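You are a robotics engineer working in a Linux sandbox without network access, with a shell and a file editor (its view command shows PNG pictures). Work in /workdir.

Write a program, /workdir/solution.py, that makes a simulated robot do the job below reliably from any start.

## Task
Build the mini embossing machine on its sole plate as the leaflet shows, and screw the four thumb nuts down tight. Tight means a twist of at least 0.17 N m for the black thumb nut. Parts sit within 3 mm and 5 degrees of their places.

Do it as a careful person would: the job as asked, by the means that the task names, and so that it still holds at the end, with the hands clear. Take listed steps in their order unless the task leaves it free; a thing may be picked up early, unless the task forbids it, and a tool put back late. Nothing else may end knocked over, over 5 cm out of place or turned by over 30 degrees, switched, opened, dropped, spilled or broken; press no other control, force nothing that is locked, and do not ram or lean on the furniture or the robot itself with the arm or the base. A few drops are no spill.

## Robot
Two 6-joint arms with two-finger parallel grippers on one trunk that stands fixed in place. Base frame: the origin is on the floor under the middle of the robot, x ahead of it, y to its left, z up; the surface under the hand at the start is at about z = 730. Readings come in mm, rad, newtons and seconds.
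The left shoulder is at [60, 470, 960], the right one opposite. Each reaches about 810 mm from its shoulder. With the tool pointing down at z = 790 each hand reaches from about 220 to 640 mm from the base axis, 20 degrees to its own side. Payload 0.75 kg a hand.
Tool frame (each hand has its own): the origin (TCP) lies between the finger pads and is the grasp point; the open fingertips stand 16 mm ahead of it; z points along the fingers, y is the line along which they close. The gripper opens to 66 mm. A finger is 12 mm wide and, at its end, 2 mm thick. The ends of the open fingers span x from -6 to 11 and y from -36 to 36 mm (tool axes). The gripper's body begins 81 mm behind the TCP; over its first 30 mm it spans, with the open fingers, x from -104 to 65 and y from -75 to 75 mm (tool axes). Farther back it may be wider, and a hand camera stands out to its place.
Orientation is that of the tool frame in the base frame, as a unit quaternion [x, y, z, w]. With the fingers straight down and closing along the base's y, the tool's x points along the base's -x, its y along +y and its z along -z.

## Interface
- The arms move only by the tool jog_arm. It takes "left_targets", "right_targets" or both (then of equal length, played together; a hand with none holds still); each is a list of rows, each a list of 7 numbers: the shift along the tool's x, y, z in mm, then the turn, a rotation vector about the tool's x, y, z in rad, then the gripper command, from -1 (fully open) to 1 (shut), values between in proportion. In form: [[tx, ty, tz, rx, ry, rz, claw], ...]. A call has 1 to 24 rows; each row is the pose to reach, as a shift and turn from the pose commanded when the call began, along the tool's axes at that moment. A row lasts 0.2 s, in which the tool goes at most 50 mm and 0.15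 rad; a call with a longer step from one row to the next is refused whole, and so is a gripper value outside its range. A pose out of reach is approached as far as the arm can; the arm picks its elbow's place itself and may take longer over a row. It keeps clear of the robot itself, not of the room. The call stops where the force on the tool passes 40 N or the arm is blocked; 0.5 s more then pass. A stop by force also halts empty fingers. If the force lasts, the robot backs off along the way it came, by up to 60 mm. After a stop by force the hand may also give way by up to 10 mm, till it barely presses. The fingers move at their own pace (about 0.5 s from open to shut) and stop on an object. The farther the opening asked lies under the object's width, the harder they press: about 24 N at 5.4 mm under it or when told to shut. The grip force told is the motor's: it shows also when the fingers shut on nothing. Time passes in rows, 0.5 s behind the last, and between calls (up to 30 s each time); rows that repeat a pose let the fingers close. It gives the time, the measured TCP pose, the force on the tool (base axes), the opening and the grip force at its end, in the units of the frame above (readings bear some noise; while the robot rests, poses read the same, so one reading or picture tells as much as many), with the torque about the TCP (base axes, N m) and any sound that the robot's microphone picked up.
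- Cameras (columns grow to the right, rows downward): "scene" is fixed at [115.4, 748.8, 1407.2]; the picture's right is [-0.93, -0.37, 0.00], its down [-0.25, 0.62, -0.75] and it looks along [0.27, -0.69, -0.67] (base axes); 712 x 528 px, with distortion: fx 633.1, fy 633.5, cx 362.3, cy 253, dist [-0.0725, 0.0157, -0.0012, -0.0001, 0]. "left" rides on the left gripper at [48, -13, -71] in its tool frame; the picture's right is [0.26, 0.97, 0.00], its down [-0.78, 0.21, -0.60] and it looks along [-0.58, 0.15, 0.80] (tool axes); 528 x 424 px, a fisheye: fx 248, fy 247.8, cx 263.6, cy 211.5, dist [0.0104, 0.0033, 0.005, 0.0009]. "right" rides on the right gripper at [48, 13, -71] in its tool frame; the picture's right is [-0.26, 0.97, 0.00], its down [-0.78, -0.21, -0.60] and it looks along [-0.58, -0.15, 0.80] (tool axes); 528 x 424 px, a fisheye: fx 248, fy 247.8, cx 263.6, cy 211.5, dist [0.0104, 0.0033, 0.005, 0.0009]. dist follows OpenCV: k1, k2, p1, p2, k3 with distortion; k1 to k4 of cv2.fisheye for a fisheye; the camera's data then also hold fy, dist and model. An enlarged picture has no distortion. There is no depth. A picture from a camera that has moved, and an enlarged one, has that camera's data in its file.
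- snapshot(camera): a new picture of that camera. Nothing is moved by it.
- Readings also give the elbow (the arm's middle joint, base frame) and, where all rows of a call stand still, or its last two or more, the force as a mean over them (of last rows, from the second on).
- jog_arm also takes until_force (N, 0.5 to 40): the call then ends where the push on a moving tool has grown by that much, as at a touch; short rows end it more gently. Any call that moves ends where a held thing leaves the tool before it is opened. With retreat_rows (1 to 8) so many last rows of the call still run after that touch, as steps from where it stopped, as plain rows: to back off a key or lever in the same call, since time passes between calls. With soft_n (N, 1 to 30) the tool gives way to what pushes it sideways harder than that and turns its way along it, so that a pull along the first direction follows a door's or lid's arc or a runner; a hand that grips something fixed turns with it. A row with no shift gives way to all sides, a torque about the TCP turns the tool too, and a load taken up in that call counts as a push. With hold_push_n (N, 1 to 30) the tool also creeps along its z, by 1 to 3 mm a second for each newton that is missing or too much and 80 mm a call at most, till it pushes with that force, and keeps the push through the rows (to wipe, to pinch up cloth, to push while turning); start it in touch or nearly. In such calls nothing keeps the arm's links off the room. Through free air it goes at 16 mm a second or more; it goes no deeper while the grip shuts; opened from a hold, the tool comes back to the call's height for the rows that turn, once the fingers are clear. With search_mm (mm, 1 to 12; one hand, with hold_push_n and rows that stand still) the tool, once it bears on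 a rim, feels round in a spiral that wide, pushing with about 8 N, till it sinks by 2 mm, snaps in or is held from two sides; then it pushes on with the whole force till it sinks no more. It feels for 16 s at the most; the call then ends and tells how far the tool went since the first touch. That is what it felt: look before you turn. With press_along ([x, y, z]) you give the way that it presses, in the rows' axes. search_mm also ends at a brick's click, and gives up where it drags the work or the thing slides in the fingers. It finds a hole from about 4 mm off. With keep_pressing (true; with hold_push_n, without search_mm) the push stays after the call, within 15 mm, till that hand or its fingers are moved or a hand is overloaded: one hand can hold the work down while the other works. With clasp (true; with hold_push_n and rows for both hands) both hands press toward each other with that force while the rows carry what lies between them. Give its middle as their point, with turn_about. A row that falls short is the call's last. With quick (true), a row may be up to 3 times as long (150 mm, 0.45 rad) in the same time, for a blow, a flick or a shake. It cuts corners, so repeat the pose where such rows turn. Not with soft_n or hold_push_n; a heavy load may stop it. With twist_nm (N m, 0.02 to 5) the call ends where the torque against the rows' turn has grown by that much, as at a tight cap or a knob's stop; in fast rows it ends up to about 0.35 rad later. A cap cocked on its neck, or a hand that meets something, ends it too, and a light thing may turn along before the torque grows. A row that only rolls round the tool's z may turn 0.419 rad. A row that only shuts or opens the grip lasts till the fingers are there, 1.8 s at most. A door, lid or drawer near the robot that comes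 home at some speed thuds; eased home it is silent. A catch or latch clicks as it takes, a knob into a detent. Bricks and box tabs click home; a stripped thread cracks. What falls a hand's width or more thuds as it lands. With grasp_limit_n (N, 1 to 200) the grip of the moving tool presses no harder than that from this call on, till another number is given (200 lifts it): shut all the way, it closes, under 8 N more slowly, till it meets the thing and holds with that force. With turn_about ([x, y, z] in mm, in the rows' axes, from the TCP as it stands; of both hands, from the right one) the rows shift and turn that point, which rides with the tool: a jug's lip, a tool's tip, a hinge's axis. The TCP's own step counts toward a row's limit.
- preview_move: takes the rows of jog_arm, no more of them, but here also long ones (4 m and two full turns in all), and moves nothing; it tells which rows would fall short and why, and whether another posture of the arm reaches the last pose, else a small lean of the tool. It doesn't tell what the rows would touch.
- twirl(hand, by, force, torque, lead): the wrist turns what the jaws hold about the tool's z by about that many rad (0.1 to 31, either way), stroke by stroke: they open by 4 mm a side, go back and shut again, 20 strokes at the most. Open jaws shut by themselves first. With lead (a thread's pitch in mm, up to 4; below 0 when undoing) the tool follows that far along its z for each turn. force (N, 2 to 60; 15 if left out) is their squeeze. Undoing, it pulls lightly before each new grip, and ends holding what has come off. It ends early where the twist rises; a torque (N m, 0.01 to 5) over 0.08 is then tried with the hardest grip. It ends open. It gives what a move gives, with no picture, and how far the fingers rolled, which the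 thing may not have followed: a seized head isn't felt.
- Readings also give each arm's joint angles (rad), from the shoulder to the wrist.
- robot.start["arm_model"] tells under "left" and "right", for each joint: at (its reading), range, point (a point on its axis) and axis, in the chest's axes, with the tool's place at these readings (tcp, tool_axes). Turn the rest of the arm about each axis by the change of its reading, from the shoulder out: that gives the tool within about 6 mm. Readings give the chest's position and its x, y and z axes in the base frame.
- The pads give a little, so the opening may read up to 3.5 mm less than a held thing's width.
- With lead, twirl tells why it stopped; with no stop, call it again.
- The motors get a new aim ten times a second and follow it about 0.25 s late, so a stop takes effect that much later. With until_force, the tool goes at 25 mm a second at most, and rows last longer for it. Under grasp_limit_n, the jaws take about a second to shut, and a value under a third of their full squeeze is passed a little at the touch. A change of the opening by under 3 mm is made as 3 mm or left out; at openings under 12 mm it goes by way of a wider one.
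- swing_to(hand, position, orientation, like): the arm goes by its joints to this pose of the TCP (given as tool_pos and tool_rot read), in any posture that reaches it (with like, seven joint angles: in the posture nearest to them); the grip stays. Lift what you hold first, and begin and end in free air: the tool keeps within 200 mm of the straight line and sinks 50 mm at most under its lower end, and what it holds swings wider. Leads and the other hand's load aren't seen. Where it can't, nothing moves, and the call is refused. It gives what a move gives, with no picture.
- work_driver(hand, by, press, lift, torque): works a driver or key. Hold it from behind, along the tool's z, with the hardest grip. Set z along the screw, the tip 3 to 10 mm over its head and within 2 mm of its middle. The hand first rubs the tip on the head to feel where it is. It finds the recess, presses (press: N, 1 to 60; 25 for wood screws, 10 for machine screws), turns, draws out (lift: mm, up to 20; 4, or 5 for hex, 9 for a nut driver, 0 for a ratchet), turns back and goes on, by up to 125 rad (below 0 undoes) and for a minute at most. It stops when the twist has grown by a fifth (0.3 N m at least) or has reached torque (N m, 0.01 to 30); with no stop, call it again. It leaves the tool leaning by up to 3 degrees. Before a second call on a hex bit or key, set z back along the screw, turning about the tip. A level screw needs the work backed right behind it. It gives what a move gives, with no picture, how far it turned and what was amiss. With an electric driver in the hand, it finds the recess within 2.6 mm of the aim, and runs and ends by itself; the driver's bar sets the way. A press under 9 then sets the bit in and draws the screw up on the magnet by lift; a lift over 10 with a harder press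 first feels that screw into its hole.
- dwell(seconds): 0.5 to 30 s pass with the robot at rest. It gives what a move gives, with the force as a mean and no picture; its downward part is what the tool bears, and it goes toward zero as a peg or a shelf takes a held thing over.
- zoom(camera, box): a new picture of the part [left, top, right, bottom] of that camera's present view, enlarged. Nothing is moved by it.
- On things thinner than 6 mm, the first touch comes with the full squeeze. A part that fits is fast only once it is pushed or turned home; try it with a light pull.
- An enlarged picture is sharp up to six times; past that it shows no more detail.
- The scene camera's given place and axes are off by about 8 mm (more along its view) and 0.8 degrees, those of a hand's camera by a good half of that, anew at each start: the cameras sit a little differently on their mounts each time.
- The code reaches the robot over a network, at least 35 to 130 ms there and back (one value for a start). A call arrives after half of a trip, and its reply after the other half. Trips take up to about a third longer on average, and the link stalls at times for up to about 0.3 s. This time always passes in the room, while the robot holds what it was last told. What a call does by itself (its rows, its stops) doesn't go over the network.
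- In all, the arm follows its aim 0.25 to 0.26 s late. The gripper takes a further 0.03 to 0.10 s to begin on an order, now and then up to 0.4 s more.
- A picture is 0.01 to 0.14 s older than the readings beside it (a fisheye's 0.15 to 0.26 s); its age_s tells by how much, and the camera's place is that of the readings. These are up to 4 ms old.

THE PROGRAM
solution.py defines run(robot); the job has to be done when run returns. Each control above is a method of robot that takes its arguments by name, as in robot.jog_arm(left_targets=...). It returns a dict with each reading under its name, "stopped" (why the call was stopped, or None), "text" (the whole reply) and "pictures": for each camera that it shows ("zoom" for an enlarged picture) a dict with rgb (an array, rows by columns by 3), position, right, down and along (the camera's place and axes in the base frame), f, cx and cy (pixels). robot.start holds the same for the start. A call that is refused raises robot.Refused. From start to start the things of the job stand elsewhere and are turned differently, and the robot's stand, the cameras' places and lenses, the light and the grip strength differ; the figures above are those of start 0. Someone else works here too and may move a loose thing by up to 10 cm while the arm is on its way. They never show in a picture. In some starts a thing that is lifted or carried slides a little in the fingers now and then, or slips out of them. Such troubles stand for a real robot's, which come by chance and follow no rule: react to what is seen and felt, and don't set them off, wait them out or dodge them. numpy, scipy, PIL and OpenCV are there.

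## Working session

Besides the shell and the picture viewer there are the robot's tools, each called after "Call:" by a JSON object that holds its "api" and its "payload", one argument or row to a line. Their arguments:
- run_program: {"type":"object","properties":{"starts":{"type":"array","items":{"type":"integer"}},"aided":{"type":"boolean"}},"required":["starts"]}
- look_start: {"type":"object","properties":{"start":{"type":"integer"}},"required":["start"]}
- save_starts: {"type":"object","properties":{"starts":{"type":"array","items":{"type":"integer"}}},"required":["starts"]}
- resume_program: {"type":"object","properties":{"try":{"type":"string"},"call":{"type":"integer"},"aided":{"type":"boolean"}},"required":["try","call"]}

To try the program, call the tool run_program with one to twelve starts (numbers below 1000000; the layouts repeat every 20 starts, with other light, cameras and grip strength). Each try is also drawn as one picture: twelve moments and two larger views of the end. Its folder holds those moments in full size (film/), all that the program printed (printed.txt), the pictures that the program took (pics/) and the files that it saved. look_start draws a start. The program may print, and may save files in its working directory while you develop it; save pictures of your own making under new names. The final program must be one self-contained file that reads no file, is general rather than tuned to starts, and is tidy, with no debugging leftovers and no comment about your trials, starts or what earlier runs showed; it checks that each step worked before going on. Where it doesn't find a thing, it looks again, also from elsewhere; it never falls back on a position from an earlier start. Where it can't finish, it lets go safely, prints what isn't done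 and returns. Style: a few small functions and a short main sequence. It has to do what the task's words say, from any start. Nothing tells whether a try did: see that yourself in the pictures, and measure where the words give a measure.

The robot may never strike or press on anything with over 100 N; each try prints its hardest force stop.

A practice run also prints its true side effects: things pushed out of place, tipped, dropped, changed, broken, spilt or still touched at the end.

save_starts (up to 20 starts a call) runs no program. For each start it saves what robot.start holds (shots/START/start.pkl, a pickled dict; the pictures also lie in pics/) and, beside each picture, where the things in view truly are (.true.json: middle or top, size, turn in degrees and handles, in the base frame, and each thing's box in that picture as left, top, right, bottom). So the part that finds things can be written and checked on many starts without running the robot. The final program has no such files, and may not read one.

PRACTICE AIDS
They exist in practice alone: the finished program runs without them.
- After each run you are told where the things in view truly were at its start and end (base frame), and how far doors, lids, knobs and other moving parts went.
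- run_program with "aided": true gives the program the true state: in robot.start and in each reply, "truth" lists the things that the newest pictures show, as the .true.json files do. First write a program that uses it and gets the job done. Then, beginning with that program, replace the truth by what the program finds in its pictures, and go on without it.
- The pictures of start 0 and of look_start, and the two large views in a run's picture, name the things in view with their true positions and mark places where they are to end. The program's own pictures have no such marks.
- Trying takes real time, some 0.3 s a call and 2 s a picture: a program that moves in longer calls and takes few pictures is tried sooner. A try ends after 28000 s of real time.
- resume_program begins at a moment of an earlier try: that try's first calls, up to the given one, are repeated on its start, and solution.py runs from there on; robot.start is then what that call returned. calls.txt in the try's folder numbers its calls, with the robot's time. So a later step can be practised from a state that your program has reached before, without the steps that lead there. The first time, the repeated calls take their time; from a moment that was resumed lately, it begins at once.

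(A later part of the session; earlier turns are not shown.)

```bash
cd /workdir && cat src/g_bench.py src/h_planning.py
```

```text
# ---------------------------------------------------------------- what stands where

CLEAR, SURE, LIKELY = .76, .69, .52
VIEWS = (-90, 90), (60, 110), (50, 330), (-100, 340)
MORE_VIEWS = (-20, 220), (-20, 440), (-170, 220), (0, 0), (110, 220), (-180, 30), (-150, 480), (80, 480), (-20, 580)
FARTHEST = 190, 590
BOARD_RIM = Shape([prism(lattice(*BOARD.T), -1, 0)]).middles


class Part:
    """A part at a pose, with the share of its edges that a picture bore out. Halfway, it is on its way to a seat."""

    def __init__(self, kind, place, share=1., halfway=False):
        self.kind, self.place, self.share, self.halfway = kind, place, share, halfway
        self.middle, self.skin = apply(place, kind.shape.middle), apply(place, kind.shape.skin)
        self.cells = set(map(tuple, np.round(self.skin[:, :2] / 5)))

    def overlaps(self, other):
        return len(self.cells & other.cells) > .4 * min(len(self.cells), len(other.cells))


def cradle(part):
    """Points on the wooden cradle of a roller or the hood."""
    along, points = part.place[:3, 1], lattice(range(-36, 37, 4), (-36, -32, -28, 28, 32, 36), (4, 8))
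    if part.kind is not HOOD:
        points = lattice(range(-18, 19, 4), (-47, -42, -37, 37, 42, 47), np.arange(part.kind.holder + 6, 0, -5))
    return points @ [np.cross(along, Z), along, Z] + part.place[:3, 3] * [1, 1, 0]


def find_pegs(plan):
    """Points on the small wooden pegs that stand on the mat."""
    wood = (plan.colours['wood'] > .5) & plan.seen
    _, _, stats, centres = cv2.connectedComponentsWithStats(wood.astype(np.uint8))
    spots = np.insert(centres[(stats[:, cv2.CC_STAT_AREA] > 3) & (stats[:, 2:4].max(1) < 10)] * plan.step + plan.corner, 2, 0, axis=1)
    spots += (plan.eye - spots) * 5 / plan.eye[2]
    spots = spots[(ground(spots + 6) == 0) & (ground(spots - 6) == 0) & (norm(spots - plan.eye, axis=1) < 1.35 * plan.eye[2])]
    return (spots[:, None] * [1, 1, 0] + prism(ring(3, 6), 3, 7)).reshape(-1, 3)


class Bench:
    """The arms, the loose parts, the parts that are built in, and what else is in the way."""

    def __init__(self, robot):
        self.arms = Arm(robot, 'left'), Arm(robot, 'right')
        self.sightings, self.built, self.pegs, self.cradles = [], [], np.zeros((0, 3)), np.zeros((0, 3))
        self.lost_at, self.searched, self.attempt = np.zeros(2), set(), None

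    def use(self, arm):
        """Makes room for an arm."""
        self.arms[arm is self.arms[0]].park()
        return arm

    def note_mishap(self):
        """Makes the posture of the last attempt less welcome, and a new search worth while."""
        if self.attempt:
            arm, tool = self.attempt
            arm.mishaps.append(arm.solve(tool))
        self.searched, self.attempt = set(), None

    def obstacles(self, without=None):
        parts = [part.skin for part in self.loose + self.built if part is not without]
        return np.vstack([PLATE.skin, BOARD_RIM, self.pegs, self.cradles, *parts]).astype(np.float32)

    def close_up(self, arm, point, span=150):
        """An enlarged picture that knows what the machine hides in it."""
        picture = arm.zoom(point, span)
        if norm(point[:2]) < 180:
            picture.blockers += [(PLATE, np.eye(4)), *((part.kind.shape, part.place) for part in self.built)]
        return picture

    @property
    def loose(self):
        """The best sightings that go together. The roller with the crank comes first, as it holds the plain one's shape."""
        ranked, parts = sorted(self.sightings, key=lambda part: -part.share), []
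        for part in [part for part in ranked if part.kind is CRANKED][:1] + ranked:
            if sum(other.kind is part.kind for other in parts + self.built) < part.kind.count and not any(map(part.overlaps, parts)):
                parts.append(part)
        return parts

    def forget(self, part):
        self.sightings = [other for other in self.sightings if not other.overlaps(part)]
        self.lost_at = part.middle[:2]

    def missing(self, kind, share=SURE):
        return kind.count - sum(part.kind is kind and part.share > share for part in self.loose + self.built)

    def doubts(self, kind):
        """Sightings of a kind that a second look may bear out."""
        parts = [part for part in self.loose if part.share > SURE]
        known = len(parts)
        for part in sorted(self.sightings, key=lambda part: -part.share):
            if part.kind is kind and not any(map(part.overlaps, parts)):
                parts.append(part)
        return parts[known:known + 3]

    def scan(self, spot, kinds=KINDS, unlike=False):
        """Looks down on a spot and notes the pegs and the parts of these kinds around it."""
        arm = self.use(self.arms[int(spot[1] < 0)])
        if not arm.view([*spot, 0], 270, unlike=[arm.joints] * unlike):
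            return
        picture = arm.look()
        plan = Plan(picture, np.array([*spot, 0]), 190, 1.6)
        self.pegs = np.vstack([self.pegs, find_pegs(plan)])
        for kind in kinds:
            tried = [part for part in self.loose if part.share > CLEAR and part.kind is not PLAIN]
            if not self.missing(kind, CLEAR):
                continue
            guesses = [Part(kind, place) for score, place in plan.guesses(kind, 5) if score > .44]
            for guess in [part for part in self.doubts(kind) if norm(part.middle[:2] - spot) < 60] + guesses:
                if not on_plate(guess.middle) and (abs(guess.middle[:2]) < FARTHEST).all() and not any(map(guess.overlaps, tried)):
                    match = identify(self.close_up(arm, guess.middle, 90 if kind is NUT else 170), kind, guess.middle)
                    tried.append(guess)
                    if match.share > LIKELY:
                        self.sightings.append(Part(kind, match.place, match.share))

    def search(self, kind):
        """Looks round for the missing parts of a kind, from where one was last lost outward."""
        spots = sorted(((x, sign * y) for x, y in VIEWS + MORE_VIEWS for sign in (1, -1)), key=lambda spot: norm(spot - self.lost_at))
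        for spot in [self.lost_at] * self.lost_at.any().item() + [part.middle[:2] for part in self.doubts(kind)] + spots:
            if self.missing(kind):
                self.scan(spot, [kind], unlike=True)
        self.searched.add(kind)

    def find(self, kind):
        """The loose parts of a kind. Where a search has not found them all, it makes do with those that it has."""
        for _ in range(2):
            if kind not in self.searched or not any(part.kind is kind for part in self.loose):
                self.search(kind)
        return [part for part in self.loose if part.kind is kind]

    def look_again(self, part):
        """Forgets all that was seen around a part and finds it anew."""
        self.sightings = [other for other in self.sightings if norm(other.middle - part.middle) > 90]
        self.lost_at = part.middle[:2]
        for kind in KINDS:
            self.search(kind)

    def survey(self):
        for arm, sign in zip(self.arms, (1, -1)):
            calibrate(self.use(arm))
            for x, y in VIEWS:
                self.scan((x, sign * y))
        for kind in KINDS:
            self.search(kind)
        self.cradles = np.vstack([self.cradles, *(cradle(part) for part in self.loose if part.kind.in_holder(part.place))])


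# ---------------------------------------------------------------- planning

EXTRA_MOVE = 4
FIRST_TURN = 60
STROKE_OPENING = 38
PAD = TIP - 5 * Z
MISHAP_RANGE = np.array([.2, .3, .4, .6, .4, .6])
SKEWS = np.vstack([0 * Z, *(sign * angle * np.eye(3) for sign in (-1, 1) for angle in (9, 18, 27, 38, 50))])
Hold = collections.namedtuple('Hold', 'tool opening place seat')


def clearance(tool, opening, points):
    """How far the hand is from the nearest of the points; below zero where it meets them."""
    local = apply(inv(tool).astype(np.float32), points)
    x, y, back = abs(local[:, 0] - TIP[0]), abs(local[:, 1]) - opening / 2, TIP[2] - local[:, 2]
    fingers = np.max([-back, x - np.minimum(4.5 + .35 * back, 29), .115 * back - y, y - np.minimum(2 + .49 * back, 28.5)], 0)
    body = local[back > 65]
    return min(fingers.min(initial=99), np.maximum(HAND_BOXES[:, :1] - body, body - HAND_BOXES[:, 1:]).max(2).min(initial=99))


@functools.cache
def usable_grasps(kind):
    """The grasps in which only the pads touch the part, their widths, and a toll for being off its middle."""
    skin, pads = kind.shape.skin.astype(np.float32), apply(kind.grasps, PAD[None])[:, 0]
    good = np.array([clearance(grasp, min(width + 8, OPEN), skin) > 2.5 for grasp, width in zip(kind.grasps, kind.widths)])
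    tolls = (norm(pads - kind.shape.middle * (kind is not CRANKED), axis=1) / 40) ** 2 + kind.tolls
    return kind.grasps[good], kind.widths[good], tolls[good]


def awkwardness(arm, ways, leeway=0):
    """What it costs an arm to take its tool through a few poses, for many such ways at once.
    Postures in which something went wrong before cost more."""
    joints, slack = arm.solve(ways), arm.slack(ways).min(0) + .03 * leeway
    smooth = abs(np.diff(joints, axis=0)).max((0, -1)) < 1.2
    toll = sum(3 * np.exp(-(((joints[0] - mishap) / MISHAP_RANGE) ** 2).sum(-1)) for mishap in arm.mishaps)
    return np.where(smooth & (slack > 0), .15 / (slack.clip(0) + .05) + toll, np.inf)


def bites(tool, width, skin):
    """Whether both pads find a part as they shut."""
    local = apply(inv(tool), skin)
    across = local[(abs(local[:, 0] - TIP[0]) < 5) & (local[:, 2] < TIP[2] - 3), 1]
    return len(across) > 0 and np.ptp(across) > width - 1


class Placement:
    """A place for a part, as poses that all do, with what each grasp costs each arm in each of them.
    The ways are these poses, the same raised, and any others that the part must take. Obstacles are checked only on demand.
    Where the poses are askew to a part, it is the pads' middle that stays where it would be on that part."""

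    def __init__(self, arms, ways, grasps, obstacles, spares, toll=0, askew_to=None, seats=None, leeway=0):
        self.poses, (self.grasps, self.widths, _), self.spares, self.seats = ways[0], grasps, spares, seats
        self.askew_to, self.leeway, self.others = askew_to, leeway, ways[2:]
        self.obstacles = obstacles[norm(obstacles[:, :2] - self.poses[:, :2, 3].mean(0), axis=1) < 280]
        self.backdrop = max(162, self.poses[0, 0, 3] + 50)
        unskewed = self.poses if askew_to is None else np.resize(askew_to.place @ askew_to.kind.same, self.poses.shape)
        self.shifts = (unskewed - self.poses)[:, :3] @ (self.grasps @ np.r_[PAD, 1]).T
        heights = (self.poses[:, None, 2:3] @ self.grasps)[:, :, 0]
        n, g = np.nonzero(heights[..., 2] < .05 + .1 * leeway)
        lowest = (heights[n, g, :3] @ hand_corners(self.widths.min()).T).min(1) + heights[n, g, 3] + self.shifts[n, 2, g]
        n, g = (index[lowest + leeway > ground(self.poses[:, :3, 3]).min()] for index in (n, g))
        posture = 3 * (1 + heights[n, g, 2]) + .5 * (-heights[n, g, 0]).clip(0) + np.broadcast_to(toll, len(self.poses))[n]
        tools = np.array(ways)[:, n] @ self.grasps[g]
        tools[..., :3, 3] += self.shifts[n, :, g]
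        self.costs = np.full((len(arms), len(self.grasps), len(self.poses)), np.inf, np.float32)
        self.costs[:, g, n] = [awkwardness(arm, tools, leeway) + posture for arm in arms]
        self.best, self.holds = self.costs.min(2), {}

    def room(self, tool, opening):
        corners = apply(tool, hand_corners(opening))
        room = min(1 + 1.5 * (corners[:, 2] - ground(corners)).min(), (self.backdrop + .3 * corners[:, 2] - corners[:, 0]).min(), 9)
        if room + self.leeway > 1:
            room = min(room, clearance(tool, opening, self.obstacles[self.obstacles[:, 2] > corners[:, 2].min() - 9]))
        return room + self.leeway

    def hold(self, arm, g):
        """An arm's best hold with a grasp, now with the obstacles taken into its cost."""
        while np.isfinite(self.best[arm, g]) and (g, n := self.costs[arm, g].argmin()) not in self.holds:
            place = pose(self.shifts[n, :, g]) @ self.poses[n]
            tool = place @ self.grasps[g]
            room, opening = max(((self.room(tool, opening), opening) for opening in np.minimum(self.widths[g] + self.spares, OPEN)),
                                key=lambda entry: entry[0])
            room = min([room] + [self.room(way[n] @ self.grasps[g], opening) for way in self.others if room > 1])
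            works = room > 1 and (self.askew_to is None or bites(tool, self.widths[g], self.askew_to.skin))
            self.costs[:, g, n] += 8 / (room + 1) - .8 if works else np.inf
            self.holds[g, n] = Hold(tool, opening, place, None if self.seats is None else self.seats[n])
            self.best[:, g] = self.costs[:, g].min(1)
        return self.holds.get((g, self.costs[arm, g].argmin()))


def entry_height(kind):
    """The height from which a part goes straight down to its seat."""
    return ROD_TOP + 12 + 11 * (kind.colour == 'steel')


def rise_of(part):
    """How far a part has to go straight up to be free."""
    return max(entry_height(part.kind) - part.kind.level(part.place), 10) if on_plate(part.middle) else 50


def lying(arms, part, grasps, obstacles, skewed=False, leeway=0):
    """Where a part lies. Fingers that come at a skew turn it as they shut, most readily about an upright axis."""
    kind, skews = part.kind, SKEWS if skewed else SKEWS[:1]
    poses = combos(part.place, pose(turn=np.radians(skews)), kind.same)
    toll = np.repeat(norm(skews, axis=1) / 5 - abs(skews @ part.place[2, :3]) / 10, len(kind.same))
    return Placement(arms, [poses, pose(rise_of(part) * Z) @ poses], grasps, np.vstack([obstacles, part.skin], dtype=np.float32),
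                     np.array([10, 18, 28, 42][:4 if skewed else 2]), toll, part if skewed else None, leeway=leeway)


def seated(arms, kind, seats, grasps, obstacles, leeway=0):
    """Seats in the machine. Where the hand can't go all the way, the part may be let go a little higher."""
    lifts = np.array([lift for lift in kind.lifts if lift == kind.lifts[0] or seats[0][2, 3] + lift < ROD_TOP - 10])
    poses = combos(pose(np.outer(lifts, Z)), seats, kind.same)
    ways = [poses, pose(np.outer(entry_height(kind) - kind.level(poses), Z)) @ poses]
    if kind is NUT:
        ways += [poses @ spin(Z, -FIRST_TURN * share) for share in (.5, 1)]
    toll = np.repeat((lifts - lifts[0]) / kind.lifts[-1] * 6, len(poses) // len(lifts))
    seats = combos([np.eye(4)] * len(lifts), seats, kind.same)
    return Placement(arms, ways, grasps, obstacles, np.array([6]), toll, seats=seats, leeway=leeway)


def stopovers(arms, kind, grasps, obstacles):
    """Free places on the mat in front of the plate, where a part can be set down and taken anew."""
    tree, spots = KDTree(obstacles[obstacles[:, 2] > 1, :2]), lattice(range(-145, -115, 7), range(-140, 141, 10), (0,))
    room, found = tree.query(spots[:, :2])[0].clip(max=60) - abs(spots[:, 1]) / 10, []
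    for _ in range(2):
        spot = spots[room.argmax()]
        room[norm(spots - spot, axis=1) < 50] = -np.inf
        for rest, yaw in itertools.product(kind.rests, range(0, 360, 30)):
            poses = pose(spot, np.radians(yaw) * Z) @ rest @ kind.same
            skin = apply(poses[0], kind.shape.skin)
            if tree.query(skin[:, :2])[0].min() > 10 and not any(gap(poses, other.poses[0])[0].min() + gap(poses, other.poses[0])[1].min() < 1 for other in found):
                found.append(Placement(arms, [poses, pose(50 * Z) @ poses], grasps, obstacles, np.array([14]), 2 * (skin[:, 2].max() > 60)))
    return found


def route(start, goal, stops, tolls):
    """The cheapest way from one placement to another, by two stops at most: its cost, and its first arm, grasp and placement."""
    places = [goal, *stops]
    for _ in range(1000):
        costs, known = np.array([place.best for place in places]) + tolls, sum(len(place.holds) for place in [start, *places])
        onward = [np.r_[0, np.full(len(stops), np.inf)]]
        for _ in range(2):
            arriving = (costs + onward[-1][:, None, None]).min(0)
            onward.append(np.r_[0, (costs[1:] + arriving).min((1, 2)) + EXTRA_MOVE])
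        here, leaving, legs = start, start.best + tolls, []
        for rest in onward[::-1]:
            totals = (leaving + costs + rest[:, None, None]).reshape(len(places), -1)
            k = totals.min(1).argmin()
            options = [divmod(index, len(tolls)) for index in np.argsort(totals[k])[:25] if np.isfinite(totals[k, index])]
            if not options:
                return np.inf, None, None, None
            legs.append((totals[k].min(), *options[0], places[k]))
            for option in options:
                if places[k].hold(*option) and np.isfinite(places[k].best[option]):
                    here.hold(*option)
            here, leaving = places[k], costs[k]
            if here is goal:
                break
        if known == sum(len(place.holds) for place in [start, *places]):
            return legs[0]
    return np.inf, None, None, None


def plan_pick(bench, part, seats):
    """The arm, hold, grasp and width with which to take a part toward a seat, and whether it goes there directly; or None.
    It tries the direct way first, then stopovers, then skewed pinches, and last of all less room for the hand."""
    kind, obstacles, grasps = part.kind, bench.obstacles(without=part), usable_grasps(part.kind)
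    arms, stops = bench.arms, []
    for tries, enough in enumerate((2 * EXTRA_MOVE, 5 * EXTRA_MOVE, 8 * EXTRA_MOVE, np.inf)):
        leeway = 1.5 * (tries == 3)
        if tries in (0, 3):
            goal = seated(arms, kind, seats, grasps, obstacles, leeway / 2)
        if tries == 1:
            stops = stopovers(arms, kind, grasps, obstacles)
        else:
            start = lying(arms, part, grasps, obstacles, tries > 1 and kind.tips, leeway)
        cost, arm, g, place = route(start, goal, stops, grasps[2])
        if cost < enough:
            break
    bench.dev = cost, place and place.hold(arm, g), place and grasps[1][g]  # DEV
    return place and (bench.arms[arm], start.hold(arm, g), grasps[0][g], grasps[1][g], place is goal)


def plan_put(bench, arm, kind, held, seats, direct):
    """The hold in which to let go of a part that the hand has in this pose: at a seat, at a stopover, or None."""
    obstacles, index = bench.obstacles(), bench.arms.index(arm)
    grasps = inv(held)[None], np.array([arm.width + .5]), np.array([5.])
    goal = seated(bench.arms, kind, seats, grasps, obstacles, leeway=1)
    hold = goal.hold(index, 0)
    if goal.best[index, 0] < (4 if direct else 1) * EXTRA_MOVE:
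        return hold
    grasps = tuple(map(np.concatenate, zip(grasps, usable_grasps(kind))))
    hand = types.SimpleNamespace(best=np.full((2, len(grasps[0])), np.inf), holds={}, hold=lambda *_: None)
    hand.best[index, 0] = 0
    place = route(hand, seated(bench.arms, kind, seats, grasps, obstacles), stopovers(bench.arms, kind, grasps, obstacles), grasps[2])[3]
    return place and place.hold(index, 0)


def way_in(arm, hold, obstacles):
    """The clearest way into a hold: a pose over it where the hand can open wide, and the pose straight below that
    from which the hand goes along its fingers."""
    def merit(back):
        near = hold.tool @ pose(-back * Z)
        way = np.vstack([line(hold.tool, near)[::3], pose(np.outer(range(0, 100, 8), Z)) @ near])
        return arm.slack(way[:-6]).min() > 0, min(3, *(clearance(tool, hold.opening, obstacles) for tool in way))
    obstacles = obstacles[norm(obstacles[:, :2] - hold.tool[:2, 3], axis=1) < 280]
    near = hold.tool @ pose(-max((10, 20, 0, 35, 50), key=merit) * Z)
    above = [arm.raised(near, by) for by in range(40, 160, 10)]
    return next((tool for tool in above if clearance(tool, OPEN, obstacles) > 8), above[-1]), near


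def plan_stroke(bench, seat):
    """The arm that turns a nut farthest in one stroke, with little lean, and its poses along that stroke."""
    grasps, widths, tolls = (values[usable_grasps(NUT)[1] == 23] for values in usable_grasps(NUT))
    obstacles = bench.obstacles()
    obstacles = obstacles[(obstacles[:, 2] > 99) & (norm(obstacles[:, :2] - seat[:2, 3], axis=1) > 14)]
    turns, options = seat @ spin(Z, -np.arange(0, 360, 5)), []
    for grasp, toll in zip(grasps[grasps[:, 2, 2] < -.55], tolls[grasps[:, 2, 2] < -.55]):
        tools = turns @ grasp
        for arm in bench.arms:
            costs = awkwardness(arm, np.array([tools, np.roll(tools, -1, 0), pose(30 * Z) @ tools])) + toll
            good = np.isfinite(costs) & (arm.slack(tools) > .04)
            good[good] = [clearance(tool, STROKE_OPENING, obstacles) > 3 for tool in tools[good]]
            runs = np.array([np.r_[np.roll(good, -first)[:42], False].argmin() for first in range(72)])
            first = np.where(runs == runs.max(), np.roll(arm.slack(tools), -runs.max() // 2), -9).argmax()
            merit = runs.max() * np.exp(-costs[(first + runs.max() // 2) % 72] / 10) * (-grasp[2, 2]) ** .7
            options.append((merit, arm, np.roll(tools, -first, 0)[:runs.max()]))
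    _, arm, tools = max(options, key=lambda option: option[0])
    if len(tools) < 5:
        raise Trouble('no arm can turn the nut')
    return arm, tools
```

```bash
cd /workdir && cat src/i_moves.py src/j_main.py; cat dev.py devrun.py sub.py
```

```text
# ---------------------------------------------------------------- moving parts

NEAR_REACHES = 20, 14, 10, 7, 5, 3, 3
NUT_TURNS, NUT_TWIST = 5.8, .22
WOBBLE = np.insert(np.vstack([[0, 0], ring(2, 5)[[0, 2, 4, 1, 3]]]), 2, -4, axis=1)


def span(kind):
    """How many mm a close picture of a part should take in."""
    return 1.15 * norm(np.ptp(kind.shape.corners, axis=0)) + 25


def nearest(kind, place, like):
    """Of the poses that look the same as a place, the one nearest to another."""
    places = place @ kind.same
    place = places[gap(like, places)[1].argmin()]
    return place @ pose(turn=kind.axis * vector(inv(place) @ like)[3:])


def confirm(bench, arm, part):
    """Looks closely at a part. Gives it as it truly lies, if that is about where it was seen."""
    kind = part.kind
    arm.look()
    picture = bench.close_up(arm, part.middle, span(kind) + 20)
    if on_plate(part.middle):
        match = fit(picture, kind.shape, part.place, FREE / 3)
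    else:
        match = identify(picture, kind, part.middle, [part.place])
    seen = Part(kind, nearest(kind, match.place, part.place))
    bench.forget(part)
    if match.share > LIKELY and norm(seen.middle - part.middle) < 6 and gap(seen.place, part.place)[1] < 10:
        return seen
    if match.share > SURE:
        bench.sightings.append(seen)
    raise Trouble(f'the {kind.name} is not where it was seen')


def withdraw(bench, arm, opening, part):
    """Lets go of a part and takes the hand away."""
    arm.load = np.zeros((0, 3))
    arm.grip(opening)
    above, near = way_in(arm, Hold(arm.tool, opening, None, None), np.vstack([bench.obstacles(), part.skin], dtype=np.float32))
    if arm.insist(arm.solve(np.vstack([line(arm.tool, near), line(near, above)])), pace=12):
        arm.grip(OPEN)


def lower(arm, tool):
    """Goes straight down to a pose in stages, the first one short. False if it sticks."""
    drop = arm.tool[2, 3] - tool[2, 3]
    for height in [*np.arange(drop - 11, 5, -18), 0]:
        stage = pose(height * Z) @ tool
        if not arm.move(stage, pace=6) or arm.tool[2, 3] - stage[2, 3] > 4.5:
            return False
    return arm.settle(tool, within=1, tries=1)


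class Carry:
    """A part in a hand, from its picking up on."""

    def __init__(self, bench, part, seats):
        self.bench, self.kind, self.seat = bench, part.kind, None
        plan = plan_pick(bench, part, seats)
        if plan is None:
            bench.look_again(part)
            raise Trouble(f'no grasp takes the {part.kind.name} to its seat')
        self.arm, hold, self.grasp, self.width, self.direct = plan
        bench.attempt = self.arm, hold.tool
        above, near = way_in(self.arm, hold, bench.obstacles())
        bench.use(self.arm).travel(above)
        seen = confirm(bench, self.arm, part)
        shift = seen.place @ inv(part.place)
        self.origin = Hold(shift @ hold.tool, hold.opening, shift @ hold.place, None)
        self.seize(seen, shift @ near)

    def seize(self, part, near):
        arm, (tool, opening, place, _) = self.arm, self.origin
        arm.opening, as_it_lay = opening, nearest(self.kind, part.place, place)
        if arm.move(pose(15 * Z) @ near, pace=20) and arm.settle(pose(15 * Z) @ near, within=1.2, tries=2) and arm.follow(
                arm.solve(np.vstack([line(arm.tool, near), line(near, tool)])), pace=7) and arm.settle(tool, within=1.2, tries=3):
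            arm.grip(0)
        if arm.opening or not -3.5 < arm.width - self.width < 3.5 + .4 * gap(as_it_lay, place)[1]:
            withdraw(self.bench, arm, opening, part)
            raise Trouble(f'the fingers missed the {self.kind.name}')
        guesses = [self.squared(inv(arm.tool) @ place), inv(arm.tool) @ as_it_lay]
        self.held, arm.load = guesses[0], apply(guesses[0], self.kind.shape.corners)
        arm.insist(arm.solve(line(arm.tool, arm.raised(tool, rise_of(part)))), pace=12)
        self.measure(guesses)

    @property
    def place(self):
        return self.arm.tool @ self.held

    def squared(self, held):
        """A pose in the hand, with the pinched faces brought flat onto the pads."""
        held = pose(PAD, np.cross((held @ self.grasp)[:3, 1], Y)) @ pose(-PAD) @ held
        return pose(-apply(held @ self.grasp, PAD) * Y) @ held

    def let_go(self):
        if not self.arm.opening:
            self.bench.lost_at = self.arm.tool[:2, 3]
            withdraw(self.bench, self.arm, min(self.width + 6, OPEN), Part(self.kind, self.place))

    def check(self):
        if self.arm.width < self.width - 4:
            self.let_go()
            raise Trouble(f'the {self.kind.name} slipped out of the fingers')

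    def measure(self, guesses):
        """Finds how the part sits between the fingers: square to them, unless it is plainly not."""
        self.check()
        arm, shape = self.arm, self.kind.shape
        picture = self.bench.close_up(arm, apply(arm.tool @ guesses[0], shape.middle), span(self.kind))
        axes = np.kron(np.eye(2), arm.tool[:3, :3])

        def slid(slides, swivels):
            starts = combos(arm.tool, pose(lattice(slides, (0,), (0, 6)) + PAD), spin(Y, np.array(swivels)), pose(-PAD), guesses)
            return best_of(fit(picture, shape, start, axes * [4, .7, 4, .03, .15, .03], NEAR_REACHES) for start in starts)
        match = slid((0,), (0, -14, 14))
        if match.share < .8 and (other := slid(range(-16, 17, 8), range(-45, 46, 15))).evidence > match.evidence + 15:
            match = other
        self.held = inv(arm.tool) @ match.place
        if gap(self.held, self.squared(self.held))[1] < 4:
            match = fit(picture, shape, arm.tool @ self.squared(self.held), axes * [2, .7, 2, .006, .1, .012], NEAR_REACHES[3:])
            self.held = inv(arm.tool) @ match.place
        arm.load = apply(self.held, shape.corners)

    def bring_over(self, seats):
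        """Carries the part to over a seat or a stopover. Gives the hold in which to let go."""
        for _ in range(4):
            hold = plan_put(self.bench, self.arm, self.kind, self.held, seats, self.direct)
            if hold is None:
                raise Trouble(f'the {self.kind.name} is not held in a way that gets it to its seat')
            planned, self.direct, self.bench.attempt = self.held, hold.seat is not None, (self.arm, hold.tool)
            self.arm.travel(pose(rise_of(Part(self.kind, hold.place)) * Z) @ hold.tool)
            self.check()
            self.seat = hold.seat
            self.arm.look()
            self.measure([planned])
            distance, angle = gap(planned, self.held)
            if distance < 2.5 and angle < 4:
                break
        return hold._replace(tool=hold.place @ inv(self.held))

    def hover(self, hold, shift=0 * Z):
        """Brings the part, with a shift, to just over the first thing that it meets on its way down."""
        mouth = pose(shift + (self.kind.rim + 4 - self.kind.level(hold.place)) * Z) @ hold.tool
        self.arm.move(pose(3 * Z) @ mouth, pace=15)
        self.arm.settle(mouth, within=.7)

    def insert(self, hold):
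        """Brings the part down into its seat, by feel where it sticks. False if it has not gone in."""
        arm, kind = self.arm, self.kind
        if kind is NUT:
            return self.start_thread(hold)
        self.hover(hold)
        if lower(arm, hold.tool) and kind.level(hold.place) < kind.rim - 5:
            return True
        self.check()
        arm.feel_down()
        self.measure([self.held])
        place = self.place
        arm.move(pose(Z) @ arm.tool)
        return kind.level(place) < kind.rim - 3.5 and norm(place[:2, 3] - hold.place[:2, 3]) < 4 and tilt(kind, place, hold.place) < 8

    def feel_rod(self, hold, obstacles):
        """How high the nut stands with its rim on the rod's top, too far off the middle to sink on. None if it finds no rod."""
        arm, shifts = self.arm, np.insert(ring(5.5, 8), 2, 0, axis=1)
        room = [min(clearance(pose(shift) @ hold.tool, arm.width, obstacles), 3) for shift in shifts]
        radial = abs(shifts @ unit(hold.tool[:3, 3] - arm.errors[:3]))
        for shift in shifts[np.argsort(radial / 4 - room)[:3]]:
            self.hover(hold, shift)
            arm.move(pose(shift - 4 * Z) @ hold.tool, pace=6)
            place = self.place
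            arm.settle(pose(6 * Z) @ arm.tool, within=2.5)
            if 3.3 < norm(place[:2, 3] - hold.place[:2, 3]) < 8.5 and abs(place[2, 3] - ROD_TOP) < 2.5:
                return place[2, 3]
        return None

    def start_thread(self, hold):
        """Turns the nut to and fro on the rod's top till it sinks on, and then forward. False if it does not sink."""
        arm, obstacles = self.arm, self.bench.obstacles()
        tools = hold.place @ spin(Z, -np.arange(0, 2 * FIRST_TURN + 1, 5)) @ inv(self.held)
        free = np.isfinite(awkwardness(arm, np.array([tools[:-1], tools[1:]])))
        free &= [clearance(tool, hold.opening, obstacles) > 2 for tool in tools[1:]]
        tools = tools[:FIRST_TURN // 5 + 1 + np.r_[free[FIRST_TURN // 5:], False].argmin()]
        top = self.feel_rod(hold, obstacles)
        if top is None:
            return False
        self.hover(hold)
        for shift in WOBBLE:
            arm.follow(arm.solve(pose(shift) @ np.vstack([tools[:9], tools[7::-1]])))
            self.check()
            if self.place[2, 3] < top - 1.5:
                arm.follow(arm.solve(pose([*self.place[:2, 3] - hold.place[:2, 3], -4]) @ tools))
                return True
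        return False

    def set_down(self, seats):
        """Brings the part down at a seat or a stopover, and gives that hold."""
        for _ in range(6):
            hold = self.bring_over(seats)
            if hold.seat is None:
                self.arm.move(pose(14 * Z) @ hold.tool, pace=15)
                self.arm.settle(pose(11 * Z) @ hold.tool, within=2)
            if lower(self.arm, hold.tool) if hold.seat is None else self.insert(hold):
                self.check()
                return hold
            self.bench.note_mishap()
            self.arm.move(pose(rise_of(Part(self.kind, hold.place)) * Z) @ hold.tool, pace=12)
            self.measure([self.held])
        raise Trouble(f'the {self.kind.name} does not go down')

    def put_back(self):
        """Takes the part back to where it lay, or else lets go of it where it is. False then."""
        tool, opening, place, _ = self.origin
        part = Part(self.kind, place)
        try:
            self.arm.travel(pose(rise_of(part) * Z) @ tool)
            self.check()
        except Trouble:
            self.let_go()
            return False
        lower(self.arm, tool)
        withdraw(self.bench, self.arm, opening, part)
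        self.bench.sightings.append(part)
        return True


def tilt(kind, place, like):
    return gap(nearest(kind, place, like), like)[1]


def is_seated(kind, place, seat):
    offset = apply(place, kind.shape.middle) - apply(seat, kind.shape.middle)
    if kind is NUT:
        return norm(offset[:2]) < 3 and offset[2] < 10 and place[2, 2] > .97
    if kind is CRANKED:
        return norm(place[:3, 3] - seat[:3, 3]) < 3 and place[1, 1] > np.cos(np.radians(4.5))
    return norm(offset) < 3 and tilt(kind, place, seat) < 4.5


def inspect(bench, arm, kind, seat):
    """The best match for a part that was let go at or over a seat, from nearby or else from above.
    One view tells the distance poorly, so the seat has a say in that."""
    middle, matches, views = apply(seat, kind.shape.middle), [], []
    for again in range(3):
        if again:
            arm.view(middle, 200, unlike=views)
        views.append(arm.joints)
        arm.look()
        picture = bench.close_up(arm, middle, span(kind) + 20)
        heights = [height for height in (0, 4, 8, 16, 24, 32, 44, 56, 70) if kind.level(seat) + height < kind.rim + 15]
        match = best_of(fit(picture, kind.shape, pose(height * Z) @ seat, FREE / 2, NEAR_REACHES[1:]) for height in heights)
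        sight = middle - picture.camera[:3, 3]
        share = np.clip((middle - apply(match.place, kind.shape.middle)) @ sight / (sight @ sight), -.01, .01)
        matches.append(match._replace(place=pose(share * sight) @ match.place))
        if match.share > LIKELY and is_seated(kind, matches[-1].place, seat):
            return matches[-1]
    return best_of(matches)


def screw_down(bench, seat, height):
    """Turns a nut that stands so high over its seat, stroke by stroke, till it resists in two strokes running.
    Gives the arm, whether the nut resisted, and the turns made."""
    arm, stroke = plan_stroke(bench, seat)
    middle = reached = len(stroke) // 2
    hold = Hold(pose(height * Z) @ stroke[middle], STROKE_OPENING, None, None)
    above, near = way_in(arm, hold, bench.obstacles())
    bench.attempt = arm, stroke[middle]
    bench.use(arm).travel(above)
    arm.look()
    arm.opening = STROKE_OPENING
    arm.insist(arm.solve(np.vstack([line(arm.tool, near), line(near, hold.tool)])), pace=10)
    turns, stops = 0, 0
    while turns < height + 2.5 and stops < 2:
        tools = pose(max(height - turns, 0) * Z) @ stroke
        arm.opening = STROKE_OPENING
        arm.insist(arm.solve(tools[reached::-1]))
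        arm.settle(tools[0], within=2, tries=2)
        arm.opening = 0
        arm.follow(arm.solve(tools), twist_nm=NUT_TWIST)
        reached = gap(arm.tool, tools)[1].argmin()
        turns, stops = turns + max(reached, 4) / 72, (stops + 1) * ('torque' in (arm.stopped or ''))
        if abs(arm.width - 23) > 3:
            break
    arm.opening = STROKE_OPENING
    arm.insist(arm.solve(tools[np.linspace(reached, middle, 22).astype(int)]))
    withdraw(bench, arm, STROKE_OPENING, Part(NUT, seat))
    return arm, stops == 2, turns


def tighten(bench, seat):
    """Screws a nut down till it resists and is seen to be low."""
    height = NUT_TURNS
    for _ in range(5):
        try:
            arm, resists, turns = screw_down(bench, seat, height)
            match = inspect(bench, arm, NUT, seat)
            height = np.clip(match.place[2, 3] - seat[2, 3] - .5, 0, height) if match.share > LIKELY else max(height - turns, 0)
            if resists and height < 2:
                return
        except Trouble as trouble:
            print(f'Trying again: {trouble}.')
        bench.note_mishap()
    print('A thumb nut is not tight.')


def check_seat(bench, arm, kind, seat):
    """Notes a part that was let go over a seat as built in, or else as a part to be taken anew."""
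    match = inspect(bench, arm, kind, seat)
    bench.forget(Part(kind, seat))
    if match.share < LIKELY or not is_seated(kind, match.place, seat):
        bench.sightings += [Part(kind, match.place, match.share, halfway=True)] * int(match.share > LIKELY)
        raise Trouble(f'the {kind.name} does not sit in its place')
    bench.built.append(Part(kind, seat))
    if kind is NUT:
        tighten(bench, seat)


def move_part(bench, part, seats):
    """One move of a loose part: into a seat, or to a stopover on its way there. A part lost over a seat may have dropped into it."""
    carry = Carry(bench, part, seats)
    arm, kind = carry.arm, part.kind
    try:
        hold = carry.set_down(seats)
    except Trouble:
        if not arm.opening and carry.put_back() or carry.seat is None:
            raise
        return check_seat(bench, arm, kind, carry.seat)
    part = Part(kind, hold.place if hold.seat is None else carry.place, halfway=True)
    withdraw(bench, arm, hold.opening, part)
    if hold.seat is None:
        bench.sightings.append(part)
    else:
        check_seat(bench, arm, kind, hold.seat)


def build_in(bench, kind, seats):
    """Brings parts of a kind to these seats: first one that is on its way, last one that gave trouble, else the outermost."""
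    def rank(part):
        return part.halfway, -sum(map(part.overlaps, snags)), part.share > SURE, abs(part.middle[1])
    snags = []
    for _ in range(8 * len(seats) + 1):
        free = [seat for seat in seats if all(norm(apply(seat, kind.shape.middle) - part.middle) > 3 for part in bench.built)]
        if not free:
            return
        chosen = []
        try:
            chosen = sorted(bench.find(kind), key=rank)[-1:]
            if not chosen:
                break
            move_part(bench, chosen[0], free)
        except Trouble as trouble:
            snags += chosen
            bench.note_mishap()
            print(f'Trying again: {trouble}.')
    raise Trouble(f'the {kind.name} could not be built in')


def run(robot):
    bench = Bench(robot)
    try:
        bench.survey()
        for kind, seats in LEAFLET:
            build_in(bench, kind, seats)
    except Trouble as trouble:
        left = [kind.name for kind in KINDS if sum(part.kind is kind for part in bench.built) < kind.count]
        print(f'Stopped: {trouble}. Not built in: {", ".join(left)}.')
    for arm in bench.arms:
        with contextlib.suppress(Trouble):
            arm.park()
import numpy as np,pickle
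np.set_printoptions(precision=2,suppress=True,linewidth=200)
import glob
def source(): return ''.join(open(f).read() for f in sorted(glob.glob('/workdir/src/*.py')))
def load():
    import types,sys
    open('/workdir/machine.py','w').write(source()); sys.modules.pop('machine',None)
    import machine; return machine
class Fake:
    def __init__(s,n): s.start=pickle.load(open(f'/workdir/shots/{n}/start.pkl','rb'))


import json,cv2,os,time,signal,traceback
class Proxy:
    """counts calls, so that logged pictures can be matched with pics/NNN_*.png"""
    def __init__(s,robot): s.r=robot; s.start=robot.start; s.Refused=robot.Refused; s.n=0; s.t=0; s.last=robot.start
    def __getattr__(s,name):
        def f(**kw):
            s.n+=1; out=getattr(s.r,name)(**kw); s.t=out.get('time_s',s.t); s.last=out; return out
        return f
PICS=[]; TAG=['']; CTRL=[]
def hook(m,robot,seconds):
    def stop(*a): raise SystemExit('watchdog')
    signal.signal(signal.SIGALRM,stop); signal.alarm(seconds)
    P=Proxy(robot)
    for name in ('snapshot','zoom'):
        def wrap(f,name=name):
            def g(arm,*a,**k):
                p=f(arm,*a,**k); p.n=P.n; p.file=f'{P.n:03d}_{"zoom" if name=="zoom" else arm.side}'
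                PICS.append(dict(file=p.file,side=arm.side,tag=TAG[0],camera=p.camera,opening=arm.width,tool=arm.tool,joints=arm.joints,ref=__import__('weakref').ref(p))); return p
            return g
        setattr(m.Arm,name,wrap(getattr(m.Arm,name)))
    look=m.Arm.look
    def look2(arm):
        p=look(arm); PICS[-1].update(camera=p.camera,tool=arm.tool); return p
    m.Arm.look=look2
    return P
def save(**extra): pickle.dump(dict(pics=[{k:v for k,v in p.items() if k!='ref'} for p in PICS],ctrl=CTRL,**extra),open('log.pkl','wb'))
def log(run):
    L=pickle.load(open(f'/workdir/runs/{run}/log.pkl','rb'))
    files=sorted([f[:-5] for f in glob.glob(f'/workdir/runs/{run}/pics/*.json') if '/000_' not in f and '.true' not in f],key=lambda f:int(f.split('/')[-1].split('_')[0]))
    assert len(files)>=len(L['pics']),(len(files),len(L['pics']))
    for e,f in zip(L['pics'],files[len(files)-len(L['pics']):]): e['path']=f; e['run']=run
    return L
def picture(m,e):
    f=e['path']; d=json.load(open(f+'.json')); d['rgb']=cv2.imread(f+'.png')[:,:,::-1].copy()
    p=m.Picture(d,e['camera']); p.entry=e; p.blockers=[(sh,e['tool']@m.pose(sg*e['opening']/2*m.Y)) for sg,sh in m.FINGERS.items()]; return p
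def checkpoint(robot,name,state):
    import copyreg
    class P(pickle.Pickler):
        def persistent_id(s,o): return 'robot' if isinstance(o,Proxy) else None
    with open(f'state_{robot.n}.pkl','wb') as f: P(f).dump(state)
    print(f'[checkpoint {name}: call {robot.n}, t={robot.t:.0f}]')
def restore(robot,run,call):
    class U(pickle.Unpickler):
        def persistent_load(s,i): return robot
    robot.n=call
    return U(open(f'/workdir/runs/{run}/state_{call}.pkl','rb')).load()
def things(n):
    from explib import true_plate
    out=[]
    for f in glob.glob(f'/workdir/shots/{n%20}/pics/*.true.json'):
        for t in json.load(open(f))['things']:
            if not any(o['name']==t['name'] and o['centre']==t['centre'] for o in out): out.append(t)
    for t in out: t['at']=np.array(t['centre'])-true_plate(n)
    return out
def draw(m,p,items,k=1,im=None,col=(0,0,255)):
    if im is None: im=cv2.resize(p.rgb[:,:,::-1],None,fx=k,fy=k,interpolation=cv2.INTER_CUBIC)
    for sh,T in items:
        i=sh.edges(m.apply(np.linalg.inv(T),p.camera[:3,3]))
        a,b=[(p.project(m.apply(T,sh.middles[i]+sg*sh.steps[i]*.3))+.5)*k-.5 for sg in(-1,1)]
        for u,v in zip(a,b):
            if np.abs(u).max()<5000 and np.abs(v).max()<5000: cv2.line(im,tuple((u*16).astype(int)),tuple((v*16).astype(int)),col,1,cv2.LINE_AA,4)
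    return im
if __name__=='__main__': load()
"""helpers for dev solutions"""
import sys,os,time,traceback
import dev,machine as m,numpy as np
from machine import *
from explib import start_no
NAME={'teal bearing block':TEAL,'cream bearing block':CREAM,'orange bearing block':ORANGE,'plain steel roller':PLAIN,'roller with crank':CRANKED,'cream feed bed':BED,'teal machine hood':HOOD,'black thumb nut':NUT}
def guarded(f,seconds=1500):
    def run(robot):
        robot=dev.hook(m,robot,seconds); t0=time.time(); dev.LOGF=open('log.txt','w',buffering=1); dev.ROBOT=robot
        try: f(robot)
        except BaseException as e:
            dev.LOGF.write(traceback.format_exc()); print('EXC',repr(e)[:150])
        finally:
            dev.save(); print('real',round(time.time()-t0),'cpu',round(time.process_time()))
    return run
def compare(b,n):
    out=[]; tr=[t for t in dev.things(n) if t['name'] in NAME]
    for p in b.loose:
        c=[t for t in tr if NAME[t['name']] is p.kind]; tilt=np.degrees(np.arccos(p.place[2,2].clip(-1,1)))
        if not c: continue
        t=min(c,key=lambda t:norm(t['at']-p.middle)); d=norm(t['at']-p.middle)
        if d>4 or p.share<.68 or min(abs(tilt-t['tilt']),abs(180-tilt-t['tilt']) if p.kind in(CREAM,) else 99)>7 and p.kind is not PLAIN: out.append(f'{p.kind.name[:6]} {p.share:.2f} d{d:.0f} tilt {tilt:.0f}/{t["tilt"]}')
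    return len(b.loose),out

def note(*a):
    dev.LOGF.write(f'[{dev.ROBOT.n} t={dev.ROBOT.t:.0f}] '+' '.join(str(x) for x in a)+'\n')
def v6(T): v=vector(T); return np.r_[v[:3],np.degrees(v[3:])].round(1)
def lean(T): return round(float(np.degrees(np.arccos(-T[2,2].clip(-1,1)))))
def instrument():
    import builtins
    def wrap(o,name,after=None,before=None):
        f=getattr(o,name)
        def g(*a,**k):
            if before: before(*a,**k)
            r=f(*a,**k)
            if after: after(r,*a,**k)
            return r
        setattr(o,name,g)
    def jog(r,arm,rows,**k):
        dev.ROBOT.grip=dev.ROBOT.last[arm.side+'_grasp_force']; dev.ROBOT.maxgrip=dev.ROBOT.grip if dev.ROBOT.grip>10 else dev.ROBOT.__dict__.get('maxgrip',0); t=dev.ROBOT.last.get('text',''); snd=[l for l in t.split('\n') if any(w in l.lower() for w in('sound','heard','thud','crack','click','short'))]
        note('   jog',arm.side[0],len(rows),'tip',apply(arm.tool,PAD).round(1),'lean',lean(arm.tool),'w',arm.width,'F',arm.force,'M',arm.moment,arm.stopped or '',*snd)
    wrap(m.Arm,'jog',jog)
    def fol(r,arm,path,pace=40,**k): dev.CTRL.append((dev.ROBOT.n,arm.side,bool(r),pace,arm.opening,*arm.before,path[-1].copy(),arm.joints.copy(),arm.play.copy(),len(path)))
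    wrap(m.Arm,'follow',fol,lambda arm,*a,**k:setattr(arm,'before',(arm.joints.copy(),arm.play.copy())))
    def fit(r,p,shape,start,*a,**k):
        for e in dev.PICS[-3:]:
            if e['ref']() is p and r.evidence>e.get('evidence',-1e9): e.update(evidence=r.evidence,share=r.share,place=r.place,kind=[k for k in KINDS if k.shape is shape][:1])
    wrap(m,'fit',fit)
    wrap(m,'plan_pick',lambda r,b,part,seats: note('PICK',part.kind.name,part.middle.round(),f'share {part.share:.2f} tilt',lean(-part.place),r and (r[0].side,'lean',lean(r[1].tool),'w',float(r[3]),'open',float(r[1].opening),'cost',round(float(b.dev[0]),1),'seat' if b.dev[1].seat is not None else 'stop','skew',round(float(tilt(part.kind,r[1].place,part.place))))),lambda *a:dev.TAG.__setitem__(0,'confirm'))
    wrap(m,'plan_put',lambda r,*a: note('PUT',r and (r.place[:3,3].round(),'lean',lean(r.tool),'seat' if r.seat is not None else 'stop')))
    wrap(m,'confirm',lambda r,b,arm,part: note(' confirm',v6(inv(part.place)@r.place),f"share {dev.PICS[-1]['share']:.2f}"))
    wrap(m.Carry,'measure',lambda r,c,g: note(' held',v6(inv(g[0])@c.held),f"share {dev.PICS[-1].get('share',0):.2f}"),lambda *a:dev.TAG.__setitem__(0,'held'))
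    wrap(m,'inspect',lambda r,b,arm,kind,place: note(' inspect',v6(inv(place)@r.place),f'share {r.share:.2f}'),lambda *a:dev.TAG.__setitem__(0,'inspect'))
    wrap(m,'lower',lambda r,arm,tool: note(' lower',r,(arm.tool[:3,3]-tool[:3,3]).round(1)))
    wrap(m.Carry,'insert',lambda r,c,hold: note(' insert',r,v6(inv(hold.place)@c.arm.tool@c.held)))
    wrap(m.Arm,'feel_down',lambda r,arm: note(' FELT',[l for l in dev.ROBOT.last['text'].split('\n') if 'first touch' in l]))
    wrap(m.Carry,'start_thread',lambda r,c,hold: note(' THREAD',r,(c.arm.tool@c.held)[:3,3].round(1)))
    wrap(m,'screw_down',lambda r,*a: note(' screwed',r[1:],'grip',dev.ROBOT.maxgrip))
    wrap(m,'plan_stroke',lambda r,*a: note('STROKE',r[0].side,5*len(r[1])-5,'lean',lean(r[1][0])))
    wrap(m.Bench,'scan',None,lambda b,spot,*a,**k:(dev.TAG.__setitem__(0,'scan'),note('scan',np.round(spot),*[x.name for x in (a[0] if a else [])])))
    def mark(b,*a):
        pr=builtins.print; builtins.print=note
        try: dev.checkpoint(dev.ROBOT,'',b); dev.save()
        finally: builtins.print=pr
    wrap(m,'move_part',None,mark)
    wrap(m.Bench,'survey',lambda r,b: note('SURVEY',*compare(b,start_no())))
    def say(*a):
        note('SAY',*a)
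        if not a[0].startswith('Trying'): print(*a)
    m.print=say
def probe(bench,seat):
    arm,stroke=m.plan_stroke(bench,seat); k0=max(len(stroke)//2-6,0)
    hold=Hold(stroke[k0],STROKE_OPENING,None,None); above,near=way_in(arm,hold,bench.obstacles())
    bench.use(arm).travel(above); arm.look(); arm.opening=STROKE_OPENING
    arm.follow(arm.solve(np.vstack([line(arm.tool,near),line(near,hold.tool)])),pace=10); arm.settle(hold.tool,within=1.2); arm.grip(0)
    from explib import true_plate
    out=[]
    for k in range(k0,min(k0+13,len(stroke))):
        arm.follow(arm.solve(stroke[k:k+1])); mz=arm.moment[2]
        arm.snapshot(); t=[t for t in dev.ROBOT.last.get('truth',[]) if 'nut' in t['name'] and norm(np.array(t['centre'][:2])-true_plate()[:2]-seat[:2,3])<8]
        out.append(f"{mz:.2f}/{t[0]['yaw'] if t else 0:.0f}")
    note('PROBE',seat[:2,3],'lean',lean(arm.tool),'grip',dev.ROBOT.grip,*out)
    withdraw(bench,arm,STROKE_OPENING,Part(NUT,seat))
def full(resume=None,seconds=4500,upto=None,probing=False,screw=True):
    def f(robot):
        instrument()
        if probing:
            tg=m.tighten
            def tighten(b,seat): tg(b,seat); probe(b,seat)
            m.tighten=tighten
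        if not screw: m.tighten=lambda *a:None
        if upto: m.LEAFLET=m.LEAFLET[:upto]
        if resume:
            b=dev.restore(robot,*(resume[start_no()] if isinstance(resume,dict) else resume))
            for a in b.arms: a.update(robot.start) if a.side+'_tool_pos' in robot.start else None
            b.survey=lambda:None; cls=m.Bench; m.Bench=lambda r:b; b.__class__=cls
            del b.survey; cls.survey=lambda s:None
        m.run(robot); note('END'); print('sim',round(robot.t))
    return guarded(f,seconds)
def sub(f,a,b):
    f={'a':'a_geometry','b':'b_shapes','c':'c_pictures','d':'d_arm','e':'e_finding','f':'f_fitting','g':'g_bench','h':'h_planning','i':'i_moves','j':'j_main'}.get(f,f)
    if '.' not in f: f=f'/workdir/src/{f}.py'
    s=open(f).read(); assert s.count(a)==1,(f,s.count(a),a); open(f,'w').write(s.replace(a,b,1))
```

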